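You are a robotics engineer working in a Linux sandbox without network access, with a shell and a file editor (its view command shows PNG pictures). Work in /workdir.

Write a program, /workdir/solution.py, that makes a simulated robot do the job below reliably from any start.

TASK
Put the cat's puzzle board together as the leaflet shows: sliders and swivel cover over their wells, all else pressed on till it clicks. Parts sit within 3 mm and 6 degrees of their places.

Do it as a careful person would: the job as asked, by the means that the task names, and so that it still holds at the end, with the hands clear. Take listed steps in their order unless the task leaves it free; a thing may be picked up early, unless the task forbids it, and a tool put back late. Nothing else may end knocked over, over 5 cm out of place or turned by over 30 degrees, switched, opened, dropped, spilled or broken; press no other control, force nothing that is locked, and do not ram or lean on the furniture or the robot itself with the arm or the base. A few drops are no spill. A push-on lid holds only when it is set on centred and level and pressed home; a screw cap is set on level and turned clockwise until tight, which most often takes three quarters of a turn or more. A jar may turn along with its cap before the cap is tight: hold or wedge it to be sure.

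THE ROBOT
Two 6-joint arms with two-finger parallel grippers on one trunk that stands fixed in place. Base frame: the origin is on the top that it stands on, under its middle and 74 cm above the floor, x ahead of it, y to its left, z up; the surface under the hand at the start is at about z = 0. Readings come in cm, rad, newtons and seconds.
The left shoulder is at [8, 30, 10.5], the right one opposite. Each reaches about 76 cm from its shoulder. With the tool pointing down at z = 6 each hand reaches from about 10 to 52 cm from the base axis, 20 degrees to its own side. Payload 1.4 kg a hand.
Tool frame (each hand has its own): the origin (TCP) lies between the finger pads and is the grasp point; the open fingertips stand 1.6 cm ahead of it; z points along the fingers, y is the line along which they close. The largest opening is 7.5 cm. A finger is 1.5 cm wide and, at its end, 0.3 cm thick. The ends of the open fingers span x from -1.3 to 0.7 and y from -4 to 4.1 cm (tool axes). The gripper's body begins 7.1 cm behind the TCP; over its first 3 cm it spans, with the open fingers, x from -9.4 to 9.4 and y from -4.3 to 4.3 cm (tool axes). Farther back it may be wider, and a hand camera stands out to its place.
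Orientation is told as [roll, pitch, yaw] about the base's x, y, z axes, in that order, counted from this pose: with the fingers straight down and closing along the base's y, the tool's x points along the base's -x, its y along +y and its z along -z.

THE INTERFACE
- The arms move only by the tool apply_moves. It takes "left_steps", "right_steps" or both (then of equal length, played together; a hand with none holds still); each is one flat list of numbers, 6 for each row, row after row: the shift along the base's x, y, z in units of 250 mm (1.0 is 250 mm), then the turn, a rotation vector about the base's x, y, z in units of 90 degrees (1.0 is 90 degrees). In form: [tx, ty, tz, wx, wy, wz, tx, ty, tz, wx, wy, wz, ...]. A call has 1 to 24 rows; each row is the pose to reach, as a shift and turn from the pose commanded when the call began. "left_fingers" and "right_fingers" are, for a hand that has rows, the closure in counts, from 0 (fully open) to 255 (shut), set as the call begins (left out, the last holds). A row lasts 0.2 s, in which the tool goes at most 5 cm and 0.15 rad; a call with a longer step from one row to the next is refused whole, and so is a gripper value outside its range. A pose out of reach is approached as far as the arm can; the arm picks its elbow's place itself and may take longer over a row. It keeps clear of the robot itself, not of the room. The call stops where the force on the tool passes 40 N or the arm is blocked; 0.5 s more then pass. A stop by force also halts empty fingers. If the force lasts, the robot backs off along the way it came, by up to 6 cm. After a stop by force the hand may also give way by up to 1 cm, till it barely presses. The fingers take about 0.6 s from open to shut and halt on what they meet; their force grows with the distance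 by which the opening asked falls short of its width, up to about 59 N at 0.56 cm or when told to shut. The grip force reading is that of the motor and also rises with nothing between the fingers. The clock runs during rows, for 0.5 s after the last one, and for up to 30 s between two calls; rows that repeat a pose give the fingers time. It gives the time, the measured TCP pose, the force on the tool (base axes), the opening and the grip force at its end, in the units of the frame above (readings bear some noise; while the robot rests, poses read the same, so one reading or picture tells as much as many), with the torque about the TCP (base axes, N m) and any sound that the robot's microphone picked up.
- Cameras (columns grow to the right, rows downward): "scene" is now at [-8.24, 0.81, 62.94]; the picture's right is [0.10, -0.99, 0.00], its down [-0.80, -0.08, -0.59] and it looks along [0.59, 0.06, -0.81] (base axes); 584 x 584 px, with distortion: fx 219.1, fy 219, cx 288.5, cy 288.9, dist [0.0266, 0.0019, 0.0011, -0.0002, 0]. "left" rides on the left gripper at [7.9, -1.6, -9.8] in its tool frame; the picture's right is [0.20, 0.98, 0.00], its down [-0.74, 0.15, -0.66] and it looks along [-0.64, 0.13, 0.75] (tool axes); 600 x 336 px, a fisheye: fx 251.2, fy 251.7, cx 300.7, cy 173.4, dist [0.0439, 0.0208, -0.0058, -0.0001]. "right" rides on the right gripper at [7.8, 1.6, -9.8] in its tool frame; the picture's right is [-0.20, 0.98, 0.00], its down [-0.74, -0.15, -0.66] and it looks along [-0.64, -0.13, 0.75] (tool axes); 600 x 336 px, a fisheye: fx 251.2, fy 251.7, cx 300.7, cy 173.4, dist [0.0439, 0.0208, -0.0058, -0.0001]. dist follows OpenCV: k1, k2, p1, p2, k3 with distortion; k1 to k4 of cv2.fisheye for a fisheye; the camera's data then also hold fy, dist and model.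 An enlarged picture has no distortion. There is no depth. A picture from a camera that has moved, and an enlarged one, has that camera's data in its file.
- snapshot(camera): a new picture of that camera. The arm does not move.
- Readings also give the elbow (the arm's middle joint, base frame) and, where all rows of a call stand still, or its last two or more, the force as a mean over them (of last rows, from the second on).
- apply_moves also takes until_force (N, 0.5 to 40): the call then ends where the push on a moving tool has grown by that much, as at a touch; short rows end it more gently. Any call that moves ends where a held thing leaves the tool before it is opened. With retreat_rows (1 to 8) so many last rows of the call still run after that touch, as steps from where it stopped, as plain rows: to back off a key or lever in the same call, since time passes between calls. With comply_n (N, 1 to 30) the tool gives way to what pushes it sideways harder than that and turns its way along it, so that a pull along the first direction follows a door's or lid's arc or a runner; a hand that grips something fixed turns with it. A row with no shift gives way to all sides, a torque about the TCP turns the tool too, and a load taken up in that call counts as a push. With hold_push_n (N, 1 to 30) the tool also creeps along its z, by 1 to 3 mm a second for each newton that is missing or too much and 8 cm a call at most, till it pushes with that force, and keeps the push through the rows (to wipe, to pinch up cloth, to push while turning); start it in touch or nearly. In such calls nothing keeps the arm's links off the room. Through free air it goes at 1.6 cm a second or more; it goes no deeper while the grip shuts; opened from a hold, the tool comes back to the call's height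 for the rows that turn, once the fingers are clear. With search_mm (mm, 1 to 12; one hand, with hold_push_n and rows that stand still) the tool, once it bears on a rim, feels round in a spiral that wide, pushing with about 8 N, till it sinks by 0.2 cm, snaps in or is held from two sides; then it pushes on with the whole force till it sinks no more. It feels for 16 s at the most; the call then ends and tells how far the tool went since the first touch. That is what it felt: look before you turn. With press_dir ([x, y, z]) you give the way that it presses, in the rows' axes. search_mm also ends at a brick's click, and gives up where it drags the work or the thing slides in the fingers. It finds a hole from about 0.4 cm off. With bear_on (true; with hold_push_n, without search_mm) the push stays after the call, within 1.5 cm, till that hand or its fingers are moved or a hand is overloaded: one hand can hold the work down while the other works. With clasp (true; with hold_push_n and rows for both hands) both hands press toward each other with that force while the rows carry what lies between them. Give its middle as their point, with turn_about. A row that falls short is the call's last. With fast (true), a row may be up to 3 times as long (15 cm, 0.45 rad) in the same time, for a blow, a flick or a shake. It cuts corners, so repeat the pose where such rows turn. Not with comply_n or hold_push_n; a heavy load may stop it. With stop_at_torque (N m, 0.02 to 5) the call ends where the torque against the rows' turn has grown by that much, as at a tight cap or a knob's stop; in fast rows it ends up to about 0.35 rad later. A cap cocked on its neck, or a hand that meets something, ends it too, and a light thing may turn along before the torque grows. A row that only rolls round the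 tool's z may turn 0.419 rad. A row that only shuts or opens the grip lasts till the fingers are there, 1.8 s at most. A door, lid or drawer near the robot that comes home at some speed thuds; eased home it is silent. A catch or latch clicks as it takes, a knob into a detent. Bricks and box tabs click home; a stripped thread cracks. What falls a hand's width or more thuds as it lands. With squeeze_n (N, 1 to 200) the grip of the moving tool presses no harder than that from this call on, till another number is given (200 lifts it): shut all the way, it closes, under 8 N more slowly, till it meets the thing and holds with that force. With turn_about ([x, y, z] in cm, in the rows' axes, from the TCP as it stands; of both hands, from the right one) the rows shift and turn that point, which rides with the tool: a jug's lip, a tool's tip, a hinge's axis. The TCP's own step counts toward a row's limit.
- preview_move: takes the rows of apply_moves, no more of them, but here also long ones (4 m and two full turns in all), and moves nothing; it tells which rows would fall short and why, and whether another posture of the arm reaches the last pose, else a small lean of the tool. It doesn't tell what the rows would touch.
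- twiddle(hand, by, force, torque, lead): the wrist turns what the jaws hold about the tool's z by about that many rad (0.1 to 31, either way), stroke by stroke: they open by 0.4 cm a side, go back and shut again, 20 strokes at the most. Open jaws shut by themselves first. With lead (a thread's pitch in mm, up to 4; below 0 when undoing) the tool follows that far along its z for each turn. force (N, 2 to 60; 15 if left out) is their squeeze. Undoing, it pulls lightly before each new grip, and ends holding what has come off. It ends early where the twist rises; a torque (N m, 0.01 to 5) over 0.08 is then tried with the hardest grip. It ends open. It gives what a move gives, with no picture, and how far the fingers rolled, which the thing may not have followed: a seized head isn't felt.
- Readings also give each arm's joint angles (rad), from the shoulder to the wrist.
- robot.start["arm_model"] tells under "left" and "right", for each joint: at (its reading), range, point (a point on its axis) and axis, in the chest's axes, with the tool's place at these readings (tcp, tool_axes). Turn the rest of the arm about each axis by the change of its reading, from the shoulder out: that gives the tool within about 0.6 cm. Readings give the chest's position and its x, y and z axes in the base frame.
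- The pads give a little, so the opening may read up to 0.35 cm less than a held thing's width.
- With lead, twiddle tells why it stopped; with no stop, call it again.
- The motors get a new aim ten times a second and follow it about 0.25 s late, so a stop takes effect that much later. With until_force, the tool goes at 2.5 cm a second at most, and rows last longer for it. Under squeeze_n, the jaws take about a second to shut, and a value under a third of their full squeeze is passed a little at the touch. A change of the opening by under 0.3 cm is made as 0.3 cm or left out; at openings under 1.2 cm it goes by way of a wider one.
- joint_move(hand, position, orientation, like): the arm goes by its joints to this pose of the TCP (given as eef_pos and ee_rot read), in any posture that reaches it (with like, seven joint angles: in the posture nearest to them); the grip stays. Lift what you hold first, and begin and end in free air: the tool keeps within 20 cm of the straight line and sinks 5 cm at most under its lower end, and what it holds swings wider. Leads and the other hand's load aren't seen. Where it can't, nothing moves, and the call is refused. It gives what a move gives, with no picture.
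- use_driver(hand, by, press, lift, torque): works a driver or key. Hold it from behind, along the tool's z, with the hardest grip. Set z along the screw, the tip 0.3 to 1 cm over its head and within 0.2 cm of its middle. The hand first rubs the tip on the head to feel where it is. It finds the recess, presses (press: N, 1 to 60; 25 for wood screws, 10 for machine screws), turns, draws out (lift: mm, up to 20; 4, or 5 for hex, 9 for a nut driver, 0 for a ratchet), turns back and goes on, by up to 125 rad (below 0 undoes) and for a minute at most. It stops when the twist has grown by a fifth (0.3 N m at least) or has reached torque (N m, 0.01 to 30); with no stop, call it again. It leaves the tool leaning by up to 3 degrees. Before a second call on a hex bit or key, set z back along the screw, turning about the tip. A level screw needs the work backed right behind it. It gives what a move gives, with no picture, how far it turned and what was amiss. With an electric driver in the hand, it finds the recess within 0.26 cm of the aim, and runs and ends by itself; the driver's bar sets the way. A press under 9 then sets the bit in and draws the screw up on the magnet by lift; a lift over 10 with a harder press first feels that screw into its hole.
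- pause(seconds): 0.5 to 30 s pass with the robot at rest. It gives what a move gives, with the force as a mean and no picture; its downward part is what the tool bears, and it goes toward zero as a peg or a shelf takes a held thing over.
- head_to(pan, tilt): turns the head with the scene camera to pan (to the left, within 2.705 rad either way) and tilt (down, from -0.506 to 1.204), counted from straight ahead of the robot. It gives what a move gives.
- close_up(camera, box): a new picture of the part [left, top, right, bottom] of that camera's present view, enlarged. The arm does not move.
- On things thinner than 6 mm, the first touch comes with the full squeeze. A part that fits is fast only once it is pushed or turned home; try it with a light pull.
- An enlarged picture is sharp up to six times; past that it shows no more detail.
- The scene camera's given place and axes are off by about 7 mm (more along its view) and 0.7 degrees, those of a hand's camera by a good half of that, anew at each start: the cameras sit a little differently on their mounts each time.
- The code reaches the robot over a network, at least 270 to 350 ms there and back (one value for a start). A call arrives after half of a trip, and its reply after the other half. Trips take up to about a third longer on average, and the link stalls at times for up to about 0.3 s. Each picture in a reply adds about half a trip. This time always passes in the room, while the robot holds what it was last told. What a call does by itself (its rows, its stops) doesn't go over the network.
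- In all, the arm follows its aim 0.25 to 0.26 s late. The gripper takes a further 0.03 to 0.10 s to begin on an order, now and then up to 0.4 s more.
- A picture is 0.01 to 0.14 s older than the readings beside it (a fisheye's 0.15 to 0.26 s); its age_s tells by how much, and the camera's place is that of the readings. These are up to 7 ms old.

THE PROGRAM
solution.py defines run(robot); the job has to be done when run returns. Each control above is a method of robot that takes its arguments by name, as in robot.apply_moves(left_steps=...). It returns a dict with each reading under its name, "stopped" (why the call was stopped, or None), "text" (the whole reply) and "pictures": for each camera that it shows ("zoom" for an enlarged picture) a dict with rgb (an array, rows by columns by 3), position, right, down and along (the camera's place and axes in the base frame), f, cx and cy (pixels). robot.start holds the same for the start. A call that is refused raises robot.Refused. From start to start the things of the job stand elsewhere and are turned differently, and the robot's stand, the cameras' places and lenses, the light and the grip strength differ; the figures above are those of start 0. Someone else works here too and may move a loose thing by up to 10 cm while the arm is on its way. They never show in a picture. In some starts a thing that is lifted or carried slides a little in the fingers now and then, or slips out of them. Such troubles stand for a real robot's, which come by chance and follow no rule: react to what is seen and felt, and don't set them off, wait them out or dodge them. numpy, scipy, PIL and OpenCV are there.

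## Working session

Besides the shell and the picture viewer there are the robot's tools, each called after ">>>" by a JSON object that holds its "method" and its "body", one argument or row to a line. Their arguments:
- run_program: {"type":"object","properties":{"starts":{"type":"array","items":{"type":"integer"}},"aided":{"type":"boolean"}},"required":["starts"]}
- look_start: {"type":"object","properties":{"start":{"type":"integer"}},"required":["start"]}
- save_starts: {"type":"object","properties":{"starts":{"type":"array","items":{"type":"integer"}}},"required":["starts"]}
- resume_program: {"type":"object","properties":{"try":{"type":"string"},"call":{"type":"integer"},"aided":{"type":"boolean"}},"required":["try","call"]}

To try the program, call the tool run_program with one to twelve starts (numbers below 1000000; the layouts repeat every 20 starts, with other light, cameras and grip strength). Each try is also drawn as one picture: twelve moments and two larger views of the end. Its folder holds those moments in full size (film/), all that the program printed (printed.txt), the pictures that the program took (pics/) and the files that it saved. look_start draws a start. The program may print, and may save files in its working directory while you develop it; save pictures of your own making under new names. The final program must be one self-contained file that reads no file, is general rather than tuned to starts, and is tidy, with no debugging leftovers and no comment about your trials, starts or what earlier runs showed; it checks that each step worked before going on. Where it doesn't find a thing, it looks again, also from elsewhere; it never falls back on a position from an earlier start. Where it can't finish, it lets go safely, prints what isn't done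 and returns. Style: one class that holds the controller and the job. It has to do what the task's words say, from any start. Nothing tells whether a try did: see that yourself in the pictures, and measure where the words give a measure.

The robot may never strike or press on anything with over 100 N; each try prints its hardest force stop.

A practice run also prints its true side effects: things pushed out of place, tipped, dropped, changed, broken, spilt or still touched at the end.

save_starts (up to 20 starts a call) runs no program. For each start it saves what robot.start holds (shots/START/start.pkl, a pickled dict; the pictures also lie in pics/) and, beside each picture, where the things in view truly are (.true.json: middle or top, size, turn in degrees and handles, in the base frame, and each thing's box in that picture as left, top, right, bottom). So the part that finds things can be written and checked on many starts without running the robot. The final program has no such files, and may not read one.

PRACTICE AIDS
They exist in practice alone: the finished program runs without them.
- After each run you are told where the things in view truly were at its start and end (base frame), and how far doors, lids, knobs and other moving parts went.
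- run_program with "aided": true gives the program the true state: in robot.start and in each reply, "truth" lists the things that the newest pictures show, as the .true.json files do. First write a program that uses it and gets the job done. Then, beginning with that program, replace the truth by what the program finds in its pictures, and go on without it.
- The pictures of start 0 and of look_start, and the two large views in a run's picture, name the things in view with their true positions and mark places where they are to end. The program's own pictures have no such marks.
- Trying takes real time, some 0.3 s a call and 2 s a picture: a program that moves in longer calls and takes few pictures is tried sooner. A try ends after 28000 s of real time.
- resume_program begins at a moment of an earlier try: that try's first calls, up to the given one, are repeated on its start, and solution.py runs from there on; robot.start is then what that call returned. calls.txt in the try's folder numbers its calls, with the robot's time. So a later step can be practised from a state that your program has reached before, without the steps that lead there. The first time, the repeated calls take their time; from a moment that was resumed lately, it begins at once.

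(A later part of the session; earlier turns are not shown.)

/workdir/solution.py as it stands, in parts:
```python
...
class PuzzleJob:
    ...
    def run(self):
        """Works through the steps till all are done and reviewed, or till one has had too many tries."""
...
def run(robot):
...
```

```bash
cd /workdir && cat src/a_geom.py src/d_arm.py
```

```text
"""Puts the cat's puzzle board together, in the order of its leaflet.

Every part, the base and the fingers have a small solid model, which is fitted to the edges in
the pictures. The base doubles as a calibration target for the arms and the cameras.
Lengths are in cm, poses are 4 x 4 matrices, and a twist is [shift, rotation vector].
"""
from contextlib import suppress
from types import SimpleNamespace as Record

import cv2
import numpy as np
from scipy.optimize import least_squares
from scipy.spatial import ConvexHull
from scipy.spatial.transform import Rotation

# ---------------------------------------------------------------- poses

X, Y, Z = np.eye(3)
DOWN = np.diag([-1.0, 1.0, -1.0])
DEG = np.pi / 180


def unit(v):
    return v / (np.linalg.norm(v, axis=-1, keepdims=True) + 1e-12)


def turn(vector):
    return Rotation.from_rotvec(vector).as_matrix()


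def about(axis, angles):
    """Rotations by the angles about a coordinate axis."""
    K = np.cross(np.eye(3), axis)
    angles = np.asarray(angles, float)[..., None, None]
    return np.eye(3) + np.sin(angles) * K + (1 - np.cos(angles)) * (K @ K)


def turn_of(R):
    return Rotation.from_matrix(R).as_rotvec()


def pose(R=np.eye(3), p=(0, 0, 0)):
    R, p = np.asarray(R, float), np.asarray(p, float)
    T = np.zeros(np.broadcast_shapes(R.shape[:-2], p.shape[:-1]) + (4, 4))
    T[..., :3, :3], T[..., :3, 3], T[..., 3, 3] = R, p, 1
    return T


def shift(p):
    return pose(p=p)


def inv(T):
    return np.linalg.inv(T)


def apply(T, points):
    return np.asarray(points, float) @ np.swapaxes(T[..., :3, :3], -1, -2) + T[..., None, :3, 3]


def moved(T, twist):
    """T shifted and turned about its own origin, along the outer frame's axes."""
    twist = np.asarray(twist, float)
    return pose(turn(twist[..., 3:]) @ T[..., :3, :3], T[..., :3, 3] + twist[..., :3])


def twist_to(A, B):
    return np.concatenate([B[..., :3, 3] - A[..., :3, 3],
                           turn_of(B[..., :3, :3] @ np.swapaxes(A[..., :3, :3], -1, -2))], -1)


def angle(a, b):
    return np.arccos(np.clip(unit(a) @ unit(b), -1, 1))


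def swing(a, b):
    """The least rotation that takes direction a to direction b."""
    return turn(unit(np.cross(a, b)) * angle(a, b))


def levelled(T, height):
    return pose(swing(T[:3, 2], Z) @ T[:3, :3], [*T[:2, 3], height])


def spread(shifts, degrees):
    return np.diag(np.r_[np.ones(3) * shifts, np.ones(3) * np.asarray(degrees) * DEG] ** 2)


def recast(R, cov):
    """A twist's covariance along other axes."""
    both = np.kron(np.eye(2), R)
    return both @ cov @ both.T


# ---------------------------------------------------------------- solid models

# Kinds of edge. Firm: the outline, a printed ring, the border of a glossy face, a dark hole.
# Faint: a step in the shading that is darker inside, lighter inside, or either.
RIM, RING, FACE, HOLE, DARK, LIGHT, CREASE = range(7)


def circle(radius, z=0.0, at=(0, 0), n=32):
    a = np.arange(n) * 2 * np.pi / n
    return np.c_[at[0] + radius * np.cos(a), at[1] + radius * np.sin(a), np.full(n, z)]


def lathe(profile, at=(0, 0), n=32):
    return np.vstack([circle(r, z, at, n) for r, z in profile])


def oblong(x0, x1, y0, y1, z):
    return np.array([[x0, y0, z], [x1, y0, z], [x1, y1, z], [x0, y1, z]], float)


def box(x0, x1, y0, y1, z0, z1):
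    return np.vstack([oblong(x0, x1, y0, y1, z0), oblong(x0, x1, y0, y1, z1)])


def rounded(corners, radius):
    """A box with its edges rounded."""
    outward = np.sign(corners - corners.mean(0))[:, None]
    return (corners[:, None] + radius * outward * (unit(box(0, 1, 0, 1, 0, 1)[1:]) - 1)).reshape(-1, 3)


def solid(pieces, loops=(), colour=None, seam=None, floor=-np.inf):
    """A union of convex pieces (point clouds), with closed lines (points, kind) drawn on it.

    seam is the kind of edge that one piece makes before another; edges under floor lie in shadow.
    """
    clouds = list(pieces) + [points for points, _ in loops]
    ends = np.cumsum([len(c) for c in clouds])
    spans = [np.arange(e - len(c), e) for e, c in zip(ends, clouds)]
    points = np.vstack(clouds)
    middle = (points.min(0) + points.max(0)) / 2
    return Record(points=points, middle=middle, colour=colour, seam=seam, floor=floor, pieces=spans[:len(pieces)],
                  radius=np.linalg.norm(points - middle, axis=1).max(),
                  planes=[np.unique(ConvexHull(p).equations.round(4), axis=0) for p in pieces],
                  loops=[(span, kind) for span, (_, kind) in zip(spans[len(pieces):], loops)])


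def blocked(shape, eye, points, grow=0.0):
    """Which of the sight lines from the eye to the points pass through the solid."""
    rays = points - eye
    hit = np.zeros(len(points), bool)
    for span, planes in zip(shape.pieces, shape.planes):
        cloud = shape.points[span]
        centre = cloud.mean(0)
        reach = np.linalg.norm(cloud - centre, axis=1).max() + 2 * abs(grow)
        near = np.flatnonzero(~hit & (np.linalg.norm(np.cross(unit(rays), centre - eye), axis=1) < reach))
        rate = rays[near] @ planes[:, :3].T
        cross = (grow - planes[:, :3] @ eye - planes[:, 3]) / np.where(rate == 0, 1e-12, rate)
        enter = np.where(rate < 0, cross, 0).max(1, initial=0)
        hit[near] = enter < np.where(rate >= 0, cross, 1).min(1, initial=1)
    return hit


def distance(shape, points, limit=3.0):
    """How far the points are outside the solid, up to a limit (a little less than that off its corners)."""
    flat = points.reshape(-1, 3)
    far = np.full(len(flat), float(limit))

    def within(cloud, which):
        return which[((flat[which] > cloud.min(0) - limit) & (flat[which] < cloud.max(0) + limit)).all(1)]

    close = within(shape.points, np.arange(len(flat)))
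    for span, planes in zip(shape.pieces, shape.planes):
        near = within(shape.points[span], close)
        far[near] = np.minimum(far[near], (flat[near] @ planes[:, :3].T + planes[:, 3]).max(1))
    return far.reshape(points.shape[:-1])


def skin(shape, step):
    """The solid's corners and further points on its surface, about a step apart."""
    cloud = []
    for span in shape.pieces:
        for a, b, c in shape.points[span][ConvexHull(shape.points[span]).simplices]:
            n = int(np.linalg.norm([b - a, c - a, c - b], axis=1).max() / step) + 1
            i, j = np.triu_indices(n + 1)
            cloud.append(a + np.outer(j / n, b - a) + np.outer(i / n, c - b))
    corners = np.vstack([shape.points[span] for span in shape.pieces])
    cloud = np.vstack([corners] + cloud)
    cells = np.r_[np.round(corners / step * 2.5) + 0.5, np.round(cloud[len(corners):] / step)]
    return cloud[np.unique(cells, axis=0, return_index=True)[1]]


def contour(shape, eye, step):
    """Points on the edges that are seen from the eye, about a step apart."""
    V, segments = shape.points, []
    for span, planes in zip(shape.pieces, shape.planes):
        normal = planes[np.argmax(planes[:, :3] @ eye + planes[:, 3]), :3]
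        side = unit(np.cross(normal, [0.53, 0.71, 0.46]))
        local = (V[span] - eye) @ np.c_[side, np.cross(normal, side), -normal]
        hull = span[cv2.convexHull(np.float32(local[:, :2] / local[:, 2:]), returnPoints=False).ravel()]
        segments.append((hull, RIM, V[span].mean(0)))
    segments = [(span, kind, V[span].mean(0)) for span, kind in shape.loops] + segments
    i = np.concatenate([s for s, _, _ in segments])
    j = np.concatenate([np.roll(s, -1) for s, _, _ in segments])
    kind = np.concatenate([np.full(len(s), k) for s, k, _ in segments])
    inner = np.vstack([np.tile(c, (len(s), 1)) for s, _, c in segments])
    once = np.sort(np.unique(((V[i] + V[j]) * 50).round(), axis=0, return_index=True)[1])
    i, j, kind, inner = i[once], j[once], kind[once], inner[once]
    length = np.linalg.norm(np.cross(V[j] - V[i], unit(V[i] - eye)), axis=1) + 1e-9
    run = np.cumsum(length)
    marks = np.arange(step / 2, run[-1], step)
    k = np.searchsorted(run, marks)
    i, j, kind, back = i[k], j[k], kind[k], ((run[k] - marks) / length[k])[:, None]
    P = V[i] * back + V[j] * (1 - back)
    out = unit(np.cross(P - eye, V[j] - V[i]))
    out *= np.where(np.sum(out * (P - inner[k]), 1) < 0, -1, 1)[:, None]
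    backed = [blocked(shape, eye, eye + 3 * (P + side * out - eye)) for side in (0.04, -0.04)]
    out[backed[0] & ~backed[1]] *= -1
    seen = ~blocked(shape, eye, P - 0.05 * unit(P - eye), -0.015) & (P[:, 2] > shape.floor)
    seams = (kind == RIM) & backed[0] & backed[1]
    kind[backed[0] != backed[1]] = RIM
    if shape.seam is None:
        seen &= ~seams
    else:
        kind[seams] = shape.seam
    return Record(P=P[seen], out=out[seen], along=unit(V[j] - V[i])[seen], kind=kind[seen],
                  source=(i[seen], j[seen], back[seen]))




# ---------------------------------------------------------------- arms

def build_of(start, hand):
    """An arm's measures. Its joints are counted as: turn, three bends, side tilt, roll."""
    model = start["arm_model"][hand]
    used = [k for k, axis in enumerate(model["axis"]) if any(axis)]
    at, limits, axes = (np.array(model[key])[used] for key in ("at", "range", "axis"))
    points = np.array(model["point"])[used] + start["chest position"]
    upper, fore = np.diff(points[1:4], axis=0)
    along = np.linalg.lstsq(np.c_[axes[4], -axes[5]], points[5] - points[4], rcond=None)[0]
    wrist = points[4] + along[0] * axes[4]
    side = -np.sign(axes[0, 2])
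    limits = (limits - np.array([0, 0, 0, 0, np.pi / 2, 0])[:, None]) * np.array([-side, 1, 1, 1, side, side])[:, None]
    limits = np.sort(limits, 1)
    limits[0, int(side < 0)] = -1.45 * side  # Turned farther inward, the wrist would meet the trunk.
    return Record(foot=points[0] * [1, 1, 0], limits=limits, side=side,
                  shoulder=(np.linalg.norm((points[1] - points[0])[:2]), points[1, 2]),
                  upper=np.linalg.norm(upper), fore=np.linalg.norm(fore), drop=np.linalg.norm(wrist - points[3]),
                  crook=angle(upper, fore) - at[2],
                  tool=np.array(model["tool_axes"]) @ (np.add(model["tcp"], start["chest position"]) - wrist))


def skeleton(build, q):
    """The shoulder, the elbow, the forearm's end and the wrist."""
    bends = np.stack([q[..., 1], q[..., 1] + q[..., 2] + build.crook, q[..., 1:4].sum(-1)], -1)
    links = np.stack([np.sin(bends), 0 * bends, np.cos(bends)], -1) * [[build.upper], [build.fore], [build.drop]]
    flat = np.cumsum(np.insert(links, 0, [build.shoulder[0], 0, build.shoulder[1]], -2), -2)
    return build.foot + flat @ np.swapaxes(about(Z, q[..., 0]), -1, -2)


def forward(build, q):
    R = about(Z, q[..., 0]) @ about(Y, q[..., 1:4].sum(-1) - np.pi) @ about(X, q[..., 4]) @ about(Z, q[..., 5]) @ DOWN
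    return pose(R, skeleton(build, q)[..., 3, :] + R @ build.tool)


def inverse(build, T):
    """The joint angles for tool poses; out of reach, the elbow's angle falls under its range."""
    wrist = T[..., :3, 3] - T[..., :3, :3] @ build.tool - build.foot
    yaw = np.arctan2(wrist[..., 1], wrist[..., 0])
    R = about(Z, -yaw) @ T[..., :3, :3] @ DOWN
    pitch = np.arctan2(R[..., 0, 2], R[..., 2, 2])
    r = np.hypot(wrist[..., 0], wrist[..., 1]) + build.drop * np.sin(pitch) - build.shoulder[0]
    z = wrist[..., 2] + build.drop * np.cos(pitch) - build.shoulder[1]
    a, b = build.upper, build.fore
    bend = np.arccos(np.clip((r * r + z * z - a * a - b * b) / (2 * a * b), -1, 1))
    lean = np.arctan2(r, z) - np.arctan2(b * np.sin(bend), a + b * np.cos(bend))
    elbow = np.where(bend > 0, bend - build.crook, -1)
    return np.stack([yaw, lean, elbow, np.pi + pitch - lean - elbow, np.arcsin(np.clip(-R[..., 1, 2], -1, 1)),
                     np.arctan2(R[..., 1, 0], R[..., 1, 1])], -1)


def flawed(build, errors, q):
    """The tool's true pose, given the errors of the arm's foot (6) and of its joints' zeros (6)."""
    return footing(build, errors) @ forward(build, q + errors[6:12])


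def footing(build, errors):
    return moved(shift(build.foot), errors[:6]) @ shift(-build.foot)


def elbow_room(build, q, points):
    """By joint angles, how far points of the hand are from the room that the arm keeps round its own foot and links."""
    cloud, joints = apply(forward(build, q), points), skeleton(build, q)[..., None, :]
    plate = build.foot + [[0, -7.5, 4.4], [0, 7.5, 4.4]]
    room = []
    for a, b, radius in ((*plate, 4.0), (build.foot, joints[:, 0], 4.4), (joints[:, 0], joints[:, 1], 2.75)):
        part = np.clip(np.sum((cloud - a) * (b - a), -1) / np.sum((b - a) ** 2, -1), 0, 1)
        room.append(np.linalg.norm(cloud - a - part[..., None] * (b - a), axis=-1).min(-1) - radius)
    return np.min(room, 0)


def links(build, q):
    """Rough solids (shape, pose, margin) round an arm, for what it hides."""
    joints = np.vstack([build.foot, skeleton(build, q)])
    return [(solid([lathe([(4.3, -3), (4.3, np.linalg.norm(b - a) + 3)], n=8)]), pose(swing(Z, b - a), a), 0.5)
            for a, b in zip(joints, joints[1:])]
```

```bash
cd /workdir && cat src/c_vis.py src/e_find.py
```

```text
# ---------------------------------------------------------------- pictures

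# Typical white-balanced colours of the parts, from shaded to lit, and of what lies around them.
PALETTE = {
    "green": [(58, 94, 33), (98, 119, 63), (136, 186, 113), (149, 198, 123)],
    "teal": [(11, 40, 35), (48, 64, 49), (65, 136, 129), (104, 160, 151)],
    "blue": [(35, 37, 48), (82, 89, 118), (72, 107, 158), (112, 168, 245)],
    "purple": [(25, 10, 23), (73, 47, 63), (129, 92, 144), (156, 123, 160)],
    "red": [(135, 55, 39), (192, 87, 74), (171, 104, 78)],
    "orange": [(97, 31, 3), (136, 59, 17), (159, 86, 30), (227, 145, 68)],
    "yellow": [(87, 63, 17), (110, 74, 6), (161, 133, 35), (170, 148, 64), (279, 257, 145), (266, 250, 166)],
    "other": [(39, 28, 16), (50, 43, 35), (77, 72, 72), (33, 24, 11), (33, 24, 29), (72, 52, 31), (144, 111, 87),
              (180, 144, 120), (182, 144, 120), (196, 157, 132), (215, 175, 154), (226, 184, 160), (230, 183, 160),
              (248, 210, 189), (255, 210, 189), (301, 262, 241), (322, 290, 272)],
}
COLOURS = [colour for colour in PALETTE if colour != "other"]


def tint(rgb):
    r, g, b = np.moveaxis(np.log(np.asarray(rgb, np.float32) + 8), -1, 0)
    return np.stack([9 * (r - g), 6 * (b - g), r + g + b], -1)


def colour_table():
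    """For each colour, the chance that a pixel shows it, by the square roots of its values."""
    levels = np.arange(64) ** 2 / 15.5
    tints = tint(np.stack(np.meshgrid(levels, levels, levels, indexing="ij"), -1))
    near = np.array([np.logaddexp.reduce([-np.sum((tints - t) ** 2, -1) for t in tint(shades)])
                     for shades in PALETTE.values()])
    return dict(zip(PALETTE, np.exp(near - np.logaddexp.reduce(near))))


CHANCE = colour_table()


def chance(rgb, colour):
    cell = np.int32(np.sqrt(np.clip(rgb, 0, 255) * 15.5) + 0.5)
    return CHANCE[colour][cell[..., 0], cell[..., 1], cell[..., 2]]


def likeness(rgb, colour):
    """How strongly white-balanced pixels show a colour; about 1 on a thing of that colour."""
    r, g, b = np.moveaxis(np.asarray(rgb, np.float32) + 4, -1, 0)
    if colour == "white":
        return 1 - 2.5 * np.abs(np.log(r / b))
    if colour == "wood":
        return 1 + 12 * np.log(g / r ** 0.6 / b ** 0.4) + 1.5 * np.log(g / 180)
    if colour == "dark":
        return 0.8 * np.log(220 / (r + 2 * np.maximum(r - b, 0) + np.abs(g - r)))
    if colour == "black":
        return 0.6 * np.log(220 / (np.maximum(r, g) + np.abs(r - b) + 8))
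    gloom = np.clip((45 - np.maximum(np.maximum(r, g), b)) / 30, 0, 0.6)
    return np.maximum(chance(rgb, colour), gloom)


def view_of(picture, gain=1.0):
    """A picture, white-balanced by a gain, with its camera's lens and pose."""
    u, _, v = np.linalg.svd(np.column_stack([picture[axis] for axis in ("right", "down", "along")]))
    return Record(image=cv2.GaussianBlur(np.float32(picture["rgb"] * gain), (0, 0), 0.7),
                  T=pose(u @ v, picture["position"]), f=np.array([picture["f"], picture.get("fy", picture["f"])]),
                  centre=np.array([picture["cx"], picture["cy"]]), dist=picture.get("dist"), model=picture.get("model"))


def project(view, C):
    """Pixels of points given in the camera's frame."""
    if view.model == "fisheye":
        r = np.hypot(C[..., 0], C[..., 1]) + 1e-9
        t = np.arctan2(r, C[..., 2])
        xy = C[..., :2] * (t * np.polyval([*view.dist[::-1], 1], np.minimum(t, 1.6) ** 2) / r)[..., None]
    else:
        xy = C[..., :2] / np.maximum(C[..., 2:], 0.1)
        if view.model:
            k1, k2, p1, p2, k3 = view.dist
            x, y = xy[..., 0], xy[..., 1]
            r = x * x + y * y
            gain = 1 + r * (k1 + r * (k2 + r * k3))
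            xy = np.stack([x * gain + 2 * p1 * x * y + p2 * (r + 2 * x * x),
                           y * gain + 2 * p2 * x * y + p1 * (r + 2 * y * y)], -1)
    return xy * view.f + view.centre


def pixels(view, points):
    return project(view, apply(inv(view.T), points))


def sample(image, uv):
    flat = np.float32(uv).reshape(-1, 2)
    grid = np.resize(flat, (-(-len(flat) // 1024) or 1, 1024, 2))
    values = cv2.remap(image, grid, None, cv2.INTER_LINEAR, borderMode=cv2.BORDER_REPLICATE)
    return values.reshape(-1, *image.shape[2:])[:len(flat)].reshape(uv.shape[:-1] + image.shape[2:])


def in_sight(view, points, others, border=4):
    """Which points lie in the picture, with none of the others (solid, pose, margin) before them."""
    C = apply(inv(view.T), points)
    uv = project(view, C)
    ok = (uv > border).all(1) & (uv < np.array(view.image.shape[1::-1]) - 1 - border).all(1)
    ok &= C[:, 2] > 0.45 * np.linalg.norm(C, axis=1)
    for shape, T, margin in others:
        back = inv(T)
        ok[ok] = ~blocked(shape, (back @ view.T)[:3, 3], apply(back, points[ok]), margin)
    return ok


def trace(view, shape, T, others, count):
    """The edges of a solid as the view shows them: pixels, normals and rates of change with the pose."""
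    eye = (inv(T) @ view.T)[:3, 3]
    edge = contour(shape, eye, min(12 * shape.radius / count, 0.45))
    W = apply(T, edge.P)
    ok = in_sight(view, W, others)
    W, R = W[ok], T[:3, :3]
    uv = pixels(view, W)
    rate = np.stack([pixels(view, W + 0.01 * axis) - uv for axis in np.eye(3)], -1) / 0.01
    along = unit(np.einsum("nij,nj->ni", rate, edge.along[ok] @ R.T))
    out = np.einsum("nij,nj->ni", rate, edge.out[ok] @ R.T)
    normal = along[:, ::-1] * [1, -1]
    scale = np.sum(normal * out, 1)
    return Record(P=edge.P[ok], kind=edge.kind[ok], uv=uv, along=along, scale=np.abs(scale),
                  normal=normal * np.sign(scale)[:, None], share=ok.mean() if len(ok) else 0.0,
                  rate=np.concatenate([rate, np.cross((W - T[:3, 3])[:, None], rate)], -1),
                  source=[s[ok] for s in edge.source])


def find_edges(view, edge, colour, reach):
    """For each traced point, the offset along its normal (pixels) and the strength of the edge there."""
    steps = np.arange(-int(2 * reach.max()) - 8, int(2 * reach.max()) + 9) / 2
    line = edge.uv[:, None] + steps[:, None] * edge.normal[:, None]
    sideways = np.linspace(-1, 1, 5) * np.clip(np.median(edge.scale) / 16, 1, 4.5)
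    rgb = np.mean([sample(view.image, line + k * edge.along[:, None]) for k in sideways], 0)

    def beside(a, n):
        return np.roll(a, -n, 1), np.roll(a, n, 1)

    level = rgb.mean(2) + 12
    outer, inner = beside(rgb, 1)
    slope = np.linalg.norm(outer - inner, axis=2)
    sharp = np.maximum(slope - 0.6 * np.minimum(*beside(slope, 6)) - 0.4, 0) / level
    strength = np.tanh(4 * sharp)
    face = np.tanh(12 * np.maximum(sharp - np.median(slope) / level, 0))
    outer, inner = beside(level, 3)
    dark, shaded = strength * np.tanh(8 * (outer / inner - 1)), np.clip(5 * (inner / outer - 1.15), 0, 1)
    outer, inner = beside(likeness(rgb, colour), 4)
    rim = np.maximum(np.maximum(np.tanh(3 * (inner - outer)), 0.3 * shaded) * np.clip(3 * inner, 0, 1),
                     0.4 * np.clip(1.7 - 1.7 * np.maximum(outer, outer - inner + 0.3), 0, 1)) * np.tanh(12 * sharp)
    ink = np.minimum(rgb[..., 0], rgb[..., 2])
    half = int(np.clip(0.2 * np.median(edge.scale), 3, 7))
    outer, inner = beside(ink, half)
    valley = outer + inner - 2 * ink
    ring = np.tanh(8 * (np.minimum(outer, inner) - ink) / level)
    kind = edge.kind[:, None]
    peak = np.where(kind == RING, valley, slope)
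    score = np.choose(kind, [rim, ring, face, dark, dark, -dark, strength])
    after, before = beside(peak, 1)
    score = score * ((peak >= after) & (peak >= before) & (np.abs(steps) <= reach[:, None]))
    best = np.arange(len(score)), np.argmax(score * np.exp(-0.7 * (steps / reach[:, None]) ** 2), 1)
    bend = np.minimum(before[best] - 2 * peak[best] + after[best], -1e-6)
    return steps[best[1]] + np.clip((before[best] - after[best]) / bend / 4, -0.3, 0.3), score[best]


def grain(view):
    """The view's sharp edges, as vectors at twice the angle of their normals."""
    level = cv2.GaussianBlur(np.log(view.image + 12), (0, 0), 1)
    slope = np.sum((cv2.Sobel(level, -1, 1, 0) + 1j * cv2.Sobel(level, -1, 0, 1)) ** 2, 2) / 64
    size = np.sqrt(np.abs(slope))
    field = slope / (size ** 2 + 1e-9) * np.tanh(120 * np.maximum(size - cv2.GaussianBlur(size, (0, 0), 2.5), 0))
    soft = 0.033 * view.f[0] / view.T[2, 3]
    return np.hypot(1, soft / 1.2) * cv2.GaussianBlur(np.float32(np.dstack([field.real, field.imag])), (0, 0), soft)


def align(view, shape, T, others, reach):
    """Shifts a solid across the view onto the picture's grain; gives how well they agree, and the pose."""
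    edge = trace(view, shape, T, others, 80)
    across = np.arange(-reach, reach + 0.01, 0.08)
    tries = np.stack(np.meshgrid(across, across), -1).reshape(-1, 2) @ view.T[:3, :2].T
    normal = (edge.normal @ [1, 1j]) ** 2
    found = sample(view.grain, edge.uv + np.einsum("nij,kj->kni", edge.rate[..., :3], tries))
    score = np.einsum("knj,nj->k", found, np.c_[normal.real, normal.imag]) / np.sqrt(60 * len(normal) + 1)
    return score.max() / np.sqrt(edge.share + 0.05), shift(tries[score.argmax()]) @ T


def rough_fit(view, shape, T, cov, others, rounds=5):
    """A random search, narrowed round by round, for the pose whose outline has the right colours."""
    rng = np.random.default_rng(0)
    like = np.clip(likeness(view.image, shape.colour), -0.5, 1)
    grey = np.log(view.image.mean(2) + 10)
    ink = np.log(view.image.max(2) + 10) - np.log(view.image.min(2) + 10)
    ink = np.clip(8 * (ink - cv2.blur(ink, (13, 13))), 0, 1) * (grey > 4.2)
    start, wide = T, np.linalg.inv(cov)
    for _ in range(rounds):
        edge = trace(view, shape, T, others, 90)
        use = edge.kind <= HOLE
        if use.sum() < 8:
            break
        kind, normal = edge.kind[use], edge.normal[use]
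        tries = rng.multivariate_normal(np.zeros(6), cov, 700)
        slide = np.einsum("nij,kj->kni", edge.rate[use], tries)
        gap = np.clip(0.5 * slide.std(0).mean(), 1.5, np.clip(0.5 * np.median(edge.scale), 2, 30))
        uv = edge.uv[use] + slide
        score = np.zeros(uv.shape[:2])
        for which, image, gain in ((RIM, like, 2), (HOLE, -grey, 4)):
            soft, k = cv2.GaussianBlur(image, (0, 0), gap / 2), kind == which
            score[:, k] = np.tanh(gain * (sample(soft, uv[:, k] - gap * normal[k])
                                          - sample(soft, uv[:, k] + gap * normal[k])))
        score[:, kind == RING] = 4 * sample(cv2.GaussianBlur(ink, (0, 0), gap / 2), uv[:, kind == RING])
        off = tries + twist_to(start, T)
        total = score.mean(1) - 0.004 * np.einsum("ki,ij,kj->k", off, wide, off)
        best = tries[np.argsort(-total)[:35]]
        T, cov = moved(T, best.mean(0)), 1.3 * np.cov(best.T) + 0.03 * cov
    return T


def doubts(cov):
    """Likely errors of a pose: twists both ways along the four directions in which it is least sure."""
    lever = np.array([1, 1, 1, 20, 20, 20])
    sizes, axes = np.linalg.eigh(cov * np.outer(lever, lever))
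    return [side * 1.5 * np.sqrt(sizes[k]) * axes[:, k] / lever for k in (5, 4, 3, 2) for side in (1, -1)]


def fit(view, shape, prior, cov, others=(), start=None, reach=0.4, count=200):
    """Fits a solid's pose to the view's edges, given a prior pose and its covariance.

    The result holds the pose T, its covariance, the part of its edges that is in sight (share)
    and the part of these that the picture bears out (match).
    """
    T = prior if start is None else start
    held = np.linalg.inv(cov)
    result = Record(T=T, cov=cov, match=0.0, share=0.0)
    for stage, narrow in enumerate((1, 0.7, 0.45, 0.3, 0.2, 0.12, 0.12)):
        edge = trace(view, shape, T, others, count)
        firm = edge.kind <= HOLE
        if firm.sum() < 8:
            return result
        window = np.clip(reach * narrow * edge.scale, 2.0, 45)
        window[~firm] = np.minimum(window, np.maximum(1.5, 0.1 * edge.scale))[~firm]
        offset, strength = find_edges(view, edge, shape.colour, window)
        weight = strength * (strength > 0.15) * np.where(firm, 1, 0.5 * (stage > 1))
        noise = np.hypot(0.3, 0.012 * edge.scale)
        weight *= min(1, 10 * shape.radius / firm.sum()) / noise ** 2
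        J = np.einsum("ni,nij->nj", edge.normal, edge.rate)
        off, step = twist_to(prior, T), np.zeros(6)
        for _ in range(6):
            miss = offset - J @ step
            w = weight / (1 + (miss / np.maximum(1.5 * noise, 0.25 * window)) ** 2) ** 2
            info = J.T @ (J * w[:, None])
            step = np.linalg.solve(info + held, J.T @ (w * offset) - held @ off)
        T = moved(T, step)
        good = (np.abs(offset - J @ step) < 3 * noise) * np.clip(strength / 0.3, 0, 1)
        result = Record(T=T, cov=np.linalg.inv(info + held), share=edge.share, match=good[firm].mean())
        result.dbg = (edge.uv, firm, good, strength)  #D
    return result




# ---------------------------------------------------------------- searching a picture

CELL, CORNER, CELLS = 0.125, np.array([2.0, -68.0]), (1088, 544)


def grid(xs, ys, z, step):
    x, y = np.meshgrid(np.arange(*xs, step), np.arange(*ys, step), indexing="ij")
    return np.stack([x, y, np.full(x.shape, z)], -1)


def overhead(view, others, z):
    """The view thrown on a level plane (rows run along x), and where that plane is in sight."""
    plane = grid(*np.c_[CORNER, CORNER + np.multiply(CELLS[::-1], CELL)], z, 4 * CELL) + [1.5 * CELL, 1.5 * CELL, 0]
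    clear = in_sight(view, plane.reshape(-1, 3), others).reshape(plane.shape[:2])
    rgb = cv2.remap(view.image, cv2.resize(np.float32(pixels(view, plane)), CELLS), None, cv2.INTER_LINEAR)
    return Record(view=view, z=z, rgb=rgb, clear=cv2.resize(np.float32(clear), CELLS) > 0.9)


def sweep(top, colour, corners, xs, ys, yaws):
    """The level pose, within these bounds, at which the lines through the corners best bound a colour.

    The corners go round the thing anticlockwise. Gives the pose and a score of up to 1.
    """
    half = int(np.abs(corners).max() * 1.3 / CELL)
    first = np.int32((np.array([xs[0], ys[0]]) - CORNER) / CELL) - half
    size = np.int32(np.ptp([xs, ys], axis=1) / CELL) + 2 * half + 1
    like = cv2.GaussianBlur(window(likeness(top.rgb, colour), first, size), (0, 0), 1)
    clear = cv2.erode(window(top.clear, first, size), np.ones((7, 7)))
    best = (None, -np.inf)
    for R in about(Z, yaws):
        score, ends = 0, np.array(corners) @ R[:2, :2].T / CELL
        for a, b in zip(ends, ends[1:]):
            out = np.int32(np.round(2.4 * unit(b - a)[::-1] * [1, -1]))
            step = np.tanh(3 * (np.roll(like, out, (0, 1)) - np.roll(like, -out, (0, 1)))) * clear
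            line = cv2.line(np.zeros((2 * half + 1,) * 2, np.float32), *(np.int32(p[::-1] + half) for p in (a, b)), 1)
            score = score + cv2.matchTemplate(step, line, cv2.TM_CCORR)
        value = score.max() / np.linalg.norm(np.diff(ends, axis=0), axis=1).sum()
        if value > best[1]:
            cell = np.unravel_index(score.argmax(), score.shape)
            best = pose(R, [*(CORNER + (first + half + cell) * CELL), top.z]), value
    return best


def outline(half_x, half_y):
    return oblong(-half_x, half_x, -half_y, half_y, 0)[[0, 1, 2, 3, 0], :2]


def patches(view, others):
    """An overhead view at the parts' height, with a mask for each of their colours."""
    top = overhead(view, others, 1.5)
    top.clear[:, :40] = top.clear[:, -40:] = top.clear[-32:] = False
    top.lit = top.rgb.max(2) > 0.35 * np.median(top.rgb[top.clear])
    top.masks = {colour: np.zeros(top.clear.shape, bool) for colour in COLOURS}
    for colour, mask in top.masks.items():
        mask[top.clear] = chance(top.rgb[top.clear], colour) > 0.4
    return top


def dark_spots(top):
    """A mask of the small spots that are much darker than what lies round them."""
    dark = cv2.GaussianBlur(np.where(top.clear, likeness(top.rgb, "black"), 1), (0, 0), 1)
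    dark = cv2.morphologyEx(dark, cv2.MORPH_OPEN, np.ones((7, 7)))
    spots = cv2.morphologyEx(dark, cv2.MORPH_TOPHAT, np.ones((25, 25))) * cv2.erode(np.uint8(top.clear), np.ones((5, 5)))
    return spots > np.maximum(0.4 * cv2.dilate(spots, np.ones((21, 21))), 0.16)


def silhouette(top, shape, T):
    """The solid's shadow on the overhead plane, as a mask and the cell of its first corner."""
    eye = top.view.T[:3, 3]
    rays = apply(T, shape.points) - eye
    cells = ((eye + rays * (top.z - eye[2]) / np.minimum(rays[:, 2:], -1))[:, :2] - CORNER) / CELL
    first = np.floor(cells.min(0)).astype(int) - 5
    mask = np.zeros(np.ceil(cells.max(0)).astype(int) + 6 - first, np.uint8)
    for span in shape.pieces:
        cv2.fillConvexPoly(mask, cv2.convexHull(np.int32(4 * (cells[span] - first)[:, ::-1])), 1, shift=2)
    return mask, first


def window(image, first, size):
    """A part of an image, with zeros where it passes the border."""
    return cv2.warpAffine(np.float32(image), np.float32([[1, 0, -first[1]], [0, 1, -first[0]]]),
                          (int(size[1]), int(size[0])), flags=cv2.INTER_NEAREST)


def stamp(top, shape, T):
    """Takes the solid's shadow out of further searches."""
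    mask, first = silhouette(top, shape, T)
    top.clear &= window(cv2.dilate(mask, np.ones((5, 5))), -first, top.clear.shape) == 0


def take_patch(top, colour):
    """The most likely unexplained patch of a colour: its middle, its width and its mask; or None."""
    mask = cv2.morphologyEx(np.uint8(top.masks[colour] & top.clear), cv2.MORPH_OPEN, np.ones((5, 5)))
    _, labels, stats, middles = cv2.connectedComponentsWithStats(mask)
    area, width = stats[:, cv2.CC_STAT_AREA] * CELL ** 2, stats[:, 2:4].max(1) * CELL
    for k in np.argsort(np.abs(np.log(area / 5)) + np.log(width ** 2 / area) if colour == "black" else -area):
        if k and 1.2 < area[k] < 200:
            return CORNER + middles[k, ::-1] * CELL, width[k], labels == k


def evidence(top, colour, place, reach):
    """Round a place: where a colour shows, where lit ground shows, and the cell of the first corner."""
    first = np.int32((place - CORNER - reach) / CELL)
    masks = top.masks[colour], top.lit & ~np.any(list(top.masks.values()), 0)
    return *(window(mask & top.clear, first, [2 * reach / CELL] * 2) for mask in masks), first


def shadow_match(top, seen, shape, T):
    """How well a solid's shadow matches the evidence at each level shift, and the first of these shifts in cells."""
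    own, bare, first = seen
    mask, corner = silhouette(top, shape, T)
    if max(mask.shape) >= len(own):
        return np.zeros((1, 1)), np.zeros(2)
    band = np.float32(cv2.dilate(mask, np.ones((7, 7))) - mask)
    return (cv2.matchTemplate(own - bare, np.float32(mask), cv2.TM_CCORR)
            - 0.7 * cv2.matchTemplate(own, band, cv2.TM_CCORR)) / mask.sum(), first - corner


def guesses(top, seen, kind, place):
    """Poses of a part near a place whose shadows match the evidence nearly best, the best first."""
    found = []
    for R in kind.rests:
        level = abs(R[2, 2]) > 0.99
        span = (360 / kind.order if kind.order else 1) if level else 360
        for turned in about(Z, np.arange(0, span, 15) * DEG) @ R:
            T = pose(turned, np.r_[place, top.z] - turned @ kind.shape.middle)
            score, first = shadow_match(top, seen, kind.shape, T)
            cell = first + np.unravel_index(score.argmax(), score.shape)
            found.append((score.max() + 0.05 * level, shift(np.r_[cell * CELL, 0]) @ T))
    least = max(0.3, max(score for score, _ in found) - 0.2)
    return [T for score, T in sorted(found, key=lambda f: -f[0]) if score > least]


def apart(kind, A, B):
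    """The angle between two poses of a part, leaving out turns that make no difference to it."""
    if not kind.order:
        return angle(A[:3, 2], B[:3, 2])
    return np.linalg.norm(twist_to(A, B @ kind.turns)[:, 3:], axis=1).min()


def nearest_twin(kind, T, like):
    """Of the poses in which a part looks and fits as it does at T, the one turned most like another."""
    if not kind.order:
        return pose(swing(like[:3, 2], T[:3, 2]) @ like[:3, :3], T[:3, 3])
    twins = T @ kind.turns
    return twins[np.linalg.norm(twist_to(like, twins)[:, 3:], axis=1).argmin()]


def middle_of(shape, T):
    return apply(T, [shape.middle])[0]


def gap(points, solids, limit=3.0, table=True):
    """The points' distances from the solids (shape, pose) and from the table, up to a limit."""
    far = np.minimum(points[..., 2], limit) if table else np.full(points.shape[:-1], float(limit))
    for shape, T in solids:
        near = np.linalg.norm(points - middle_of(shape, T), axis=-1) < shape.radius + limit
        far[near] = np.minimum(far[near], distance(shape, apply(inv(T), points[near]), limit))
    return far


def settle(kind, T, way, ground):
    """T, slid along a downward direction to where the part first rests on the ground."""
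    points = apply(T, kind.skin)
    slides = np.outer(np.arange(3.0, -0.05, -0.08) - points[:, 2].min(), way / way[2])
    sunk = gap(points + slides[:, None], ground, 0.1).min(1) < 0.02
    return shift(slides[sunk.argmax()]) @ T


def distinct(kind, ranked, most):
    """The first few of these poses that are turned differently."""
    kept = []
    for T in ranked:
        if len(kept) < most and all(apart(kind, T, other) > 25 * DEG for other in kept):
            kept.append(T)
    return kept


def triangulate(kind, T, sights):
    """A part's pose from several sights (view, what hides it there), starting from its pose in the first.

    Each camera's place is unsure by its view's slack. The result is the fit in the first sight, with the
    joint pose, and with a score for how well all the sights agree with that pose.
    """
    prior, shape = spread([0.5, 0.5, 0.25], 5), kind.shape
    info, pull, fits = np.linalg.inv(prior), np.zeros(6), []
    for view, others in sights:
        start = align(view, shape, T, others, 0.64)[1] if fits else T
        fits.append(fit(view, shape, T, prior, others, start, 0.25, 130))
        if fits[-1].match > 0.6 or len(fits) == 1:
            sure = np.linalg.inv(fits[-1].cov)
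            own = sure - np.linalg.inv(prior)
            fade = np.linalg.inv(np.eye(6) + own @ spread(view.slack, 1))
            info, pull = info + fade @ own, pull + fade @ sure @ twist_to(T, fits[-1].T)
    part, cov = fits[0], np.linalg.inv(info)
    part.T, part.cov, part.kind, part.sights = moved(T, cov @ pull), cov, kind, sights
    part.at = middle_of(shape, part.T)
    agreed = [align(view, shape, part.T, others, 0.16 + 0.8 * view.slack)[0] + 0.5 * found.match
              for (view, others), found in zip(sights, fits)]
    part.score = np.average(agreed, weights=[(f.share + 0.01) * np.sqrt(view.f[0] / view.T[2, 3])
                                             for (view, _), f in zip(sights, fits)]) / 1.5
    part.checks = [round(float(c), 2) for c in agreed]  #D
    return part


def recognise(top, kind, place, size, others, ground, known):
    """The best fit of a part to the patch of its colour at a place, or None.

    A known part at that place gives a further guess, and its earlier sights help to judge the guesses.
    The fit's lead tells how far it beats those that are turned differently.
    """
    view, shape, eye = top.view, kind.shape, top.view.T[:3, 3]
    seen = evidence(top, shape.colour, place, size / 2 + 2.5 * shape.radius + 1)
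    ray = unit(np.r_[place, top.z] - eye)
    known = [old for old in known if old.kind is kind and np.linalg.norm(np.cross(old.at - eye, ray)) < size / 2 + 1]

    def resting(T):
        return settle(kind, T, middle_of(shape, T) - eye, ground)

    starts, fits = distinct(kind, guesses(top, seen, kind, place), 6), []
    if shape.colour == "black" and starts:
        # A dark patch tells too little of how the part is turned, so every turn is tried on the edges.
        at = middle_of(shape, resting(starts[0]))
        turns = [R @ about(Y, tilt * DEG) for tilt, step in ((0, 360), (180, 360), (90, 6), (45, 15), (135, 15))
                 for R in about(Z, np.arange(0, 360, step) * DEG)]
        ranked = sorted((align(view, shape, pose(R, at - R @ shape.middle), others, 0.64) for R in turns), key=lambda f: -f[0])
        starts = distinct(kind, [T for _, T in ranked], 6)
    else:
        for reach in (0.8, 0.5):
            starts = [fit(view, shape, resting(T), spread([0.5, 0.5, 0.3], 12), others, None, reach, 130).T for T in starts]
    for T in map(resting, starts + [align(view, shape, old.T, others, 0.64)[1] for old in known]):
        earlier = [sight for old in known if np.linalg.norm(old.at - middle_of(shape, T)) < 1.8 for sight in old.sights]
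        part = triangulate(kind, T, [(view, list(others))] + earlier[:2])
        score, first = shadow_match(top, seen, shape, part.T)
        up = part.T[2, :3]
        tilts = [angle(up, R[2]) if kind.order == 1 else abs(angle(up, Z) - angle(R[2], Z)) for R in kind.rests]
        part.shadow = window(cv2.dilate(np.float32(score), np.ones((5, 5))), -first, (1, 1))[0, 0]
        part.score += 0.2 * part.shadow - 0.06 * min(tilts) + 0.02 * (np.argmin(tilts) == 0)
        fits.append(part)
    best = max((part for part in fits if part.match > 0.4), key=lambda part: part.score, default=None)
    if best:
        best.lead = best.score - max((part.score for part in fits if np.linalg.norm(part.at - best.at) < 2
                                      and apart(kind, part.T, best.T) > 20 * DEG), default=0)
        best.all = [(p.T, p.score, p.checks, p.shadow) for p in fits]  #D
    return best


def masking(base):
    """What of the base, at this pose, hides the edges of parts that stand on it."""
    return [(BASE, shift(-0.1 * Z) @ base, 0), (WALLS, shift(0.03 * Z) @ base, 0)]


def find_parts(view, kinds, others, ground, known):
    """The parts of these kinds that the view shows, each as a fit with its kind and a score."""
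    top, base, parts = patches(view, others), ground[0][1], []
    others = others + masking(base)
    view.grain = grain(view)
    for at in WELLS:
        stamp(top, WELL, base @ shift([*at, 0]))
    for colour in COLOURS + ["black"]:
        rivals = [kind for kind in kinds if kind.shape.colour == colour]
        if rivals and colour == "black":
            top.masks = {colour: dark_spots(top)}
        for _ in range(7 if rivals else 0):
            patch = take_patch(top, colour)
            if patch is None:
                break
            fits = [recognise(top, kind, *patch[:2], others, ground, known) for kind in rivals]
            best = max((part for part in fits if part and part.score > 0.55), key=lambda part: part.score, default=None)
            if best:
                parts.append(best)
                stamp(top, best.kind.shape, best.T)
                others.append((best.kind.shape, best.T, 0.15))
            else:
                top.masks[colour] &= ~patch[2]
    return parts
```

```bash
cd /workdir && for f in src/[a-f]_*.py; do awk -v f=$f 'length>120 && !/#D$/ {print f":"NR": "$0}' $f; done; python3 - <<'E'
import ast,re,subprocess
src=subprocess.run("cat src/[a-f]_*.py | grep -v '#D$'",shell=True,capture_output=True,text=True).stdout
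t=ast.parse(src)
names=set()
for n in ast.walk(t):
    if isinstance(n,ast.FunctionDef): names.add(n.name)
    if isinstance(n,ast.alias): names.add(n.asname or n.name)
for n in t.body:
    if isinstance(n,ast.Assign):
        for x in ast.walk(n.targets[0]):
            if isinstance(x,ast.Name): names.add(x.id)
print('unused',[n for n in names if len(re.findall(r'\b'+n+r'\b',src))<2])
for f in ast.walk(t):
    if isinstance(f,ast.FunctionDef):
        st={x.id for x in ast.walk(f) if isinstance(x,ast.Name) and isinstance(x.ctx,ast.Store)}|{a.arg for a in f.args.args}
        ld={x.id for x in ast.walk(f) if isinstance(x,ast.Name) and isinstance(x.ctx,ast.Load)}
        u=st-ld-{'_','self'}
        if u: print(f.name,u)
at_s={x.attr for x in ast.walk(t) if isinstance(x,ast.Attribute) and isinstance(x.ctx,ast.Store)}|{k.arg for c in ast.walk(t) if isinstance(c,ast.Call) and getattr(c.func,'id','')=='Record' for k in c.keywords}
at_l={x.attr for x in ast.walk(t) if isinstance(x,ast.Attribute) and isinstance(x.ctx,ast.Load)}
print('attrs never read',at_s-at_l)
E
cat ed.py; grep -n "source" *.py | grep -v solution.py | cut -c1-80 | head -5
```

```text
src/b_shapes.py:27:              for r, h, places in ((0.79, 1.05, POT_STUDS), (0.48, 1.16, PEG_STUDS), (0.38, 2.2, [PIN])) for at in places]
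src/b_shapes.py:49:     return solid([rounded(box(-2.2, 2.2, -2.2, 2.2, 0, 2.2), 0.15)], [(oblong(-2.15, 2.15, -2.15, 2.15, 2.15), CREASE)], "red")
src/b_shapes.py:54:     staves = [np.vstack([arch[0][a:b + 1], arch[1][[a, b]]]) for a, b in zip((0, 1, 5, 9, 13, 17), (1, 5, 9, 13, 17, 18))]
src/b_shapes.py:148: POTS = [kind_of(f"{colour} pot", pot_shape(colour, height), 0, (0, 0, height - 1.3), 4.65, [X, UP], 1.05, wedged(height))
src/e_find.py:65:     spots = cv2.morphologyEx(dark, cv2.MORPH_TOPHAT, np.ones((25, 25))) * cv2.erode(np.uint8(top.clear), np.ones((5, 5)))
src/e_find.py:228:         ranked = sorted((align(view, shape, pose(R, at - R @ shape.middle), others, 0.64) for R in turns), key=lambda f: -f[0])
src/e_find.py:232:             starts = [fit(view, shape, resting(T), spread([0.5, 0.5, 0.3], 12), others, None, reach, 130).T for T in starts]
src/f_job.py:272:                 second = fit(view, shape, T, cov, others, rough_fit(view, shape, moved(T, doubt), cov, others), 0.6, 260)
src/f_job.py:541:         ray, rise = found.T[:3, 3] - view.T[:3, 3], middle_of(kind.shape, found.T)[2] - middle_of(kind.shape, move.place)[2]
src/f_job.py:674:         found = fit(view, kind.shape, base @ shift(kind.proud / 2 * Z) @ place, spread(play, [0.5, 0.5, 4]), others, count=260)
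src/f_job.py:755:                    - 0.02 * np.linalg.norm(p.at - seat[:3, 3]) + 3 * (distance(BASE, apply(inv(self.base), [p.at]))[0] < 3))
unused ['__init__', 'least_squares']
fixtures {'arm'}
pick {'reply'}
set_down {'reply'}
insert {'reply'}
slide {'reply'}
attrs never read set()
def sub(f,a,b,n=1):
    f='/workdir/src/'+[x for x in __import__('os').listdir('/workdir/src') if x.startswith(f+'_')][0]
    s=open(f).read();assert s.count(a)>=1,(f,a);assert n==0 or s.count(a)==1,('many',a);open(f,'w').write(s.replace(a,b))
def between(f,a,b,new):
    f='/workdir/src/'+[x for x in __import__('os').listdir('/workdir/src') if x.startswith(f+'_')][0]
    s=open(f).read();i=s.index(a);j=s.index(b,i) if b else len(s);open(f,'w').write(s[:i]+new+s[j:])
dims.py:70:                i,j,b=e.source;dP=dV[i]*b[...,None]+dV[j]*(1-b[...,No
fin.py:12:    return Record(**{a:(b[k] if a not in('share','source') else b) for
pg2.py:15:            V=shp(p+d).points;a,c,bk=e.source;P=V[a]*bk+V[c]*(1-bk)
pg3.py:38:        Jp=np.einsum('ni,nij->nj',e.normal,e.rate);a,c,bk=e.source
```

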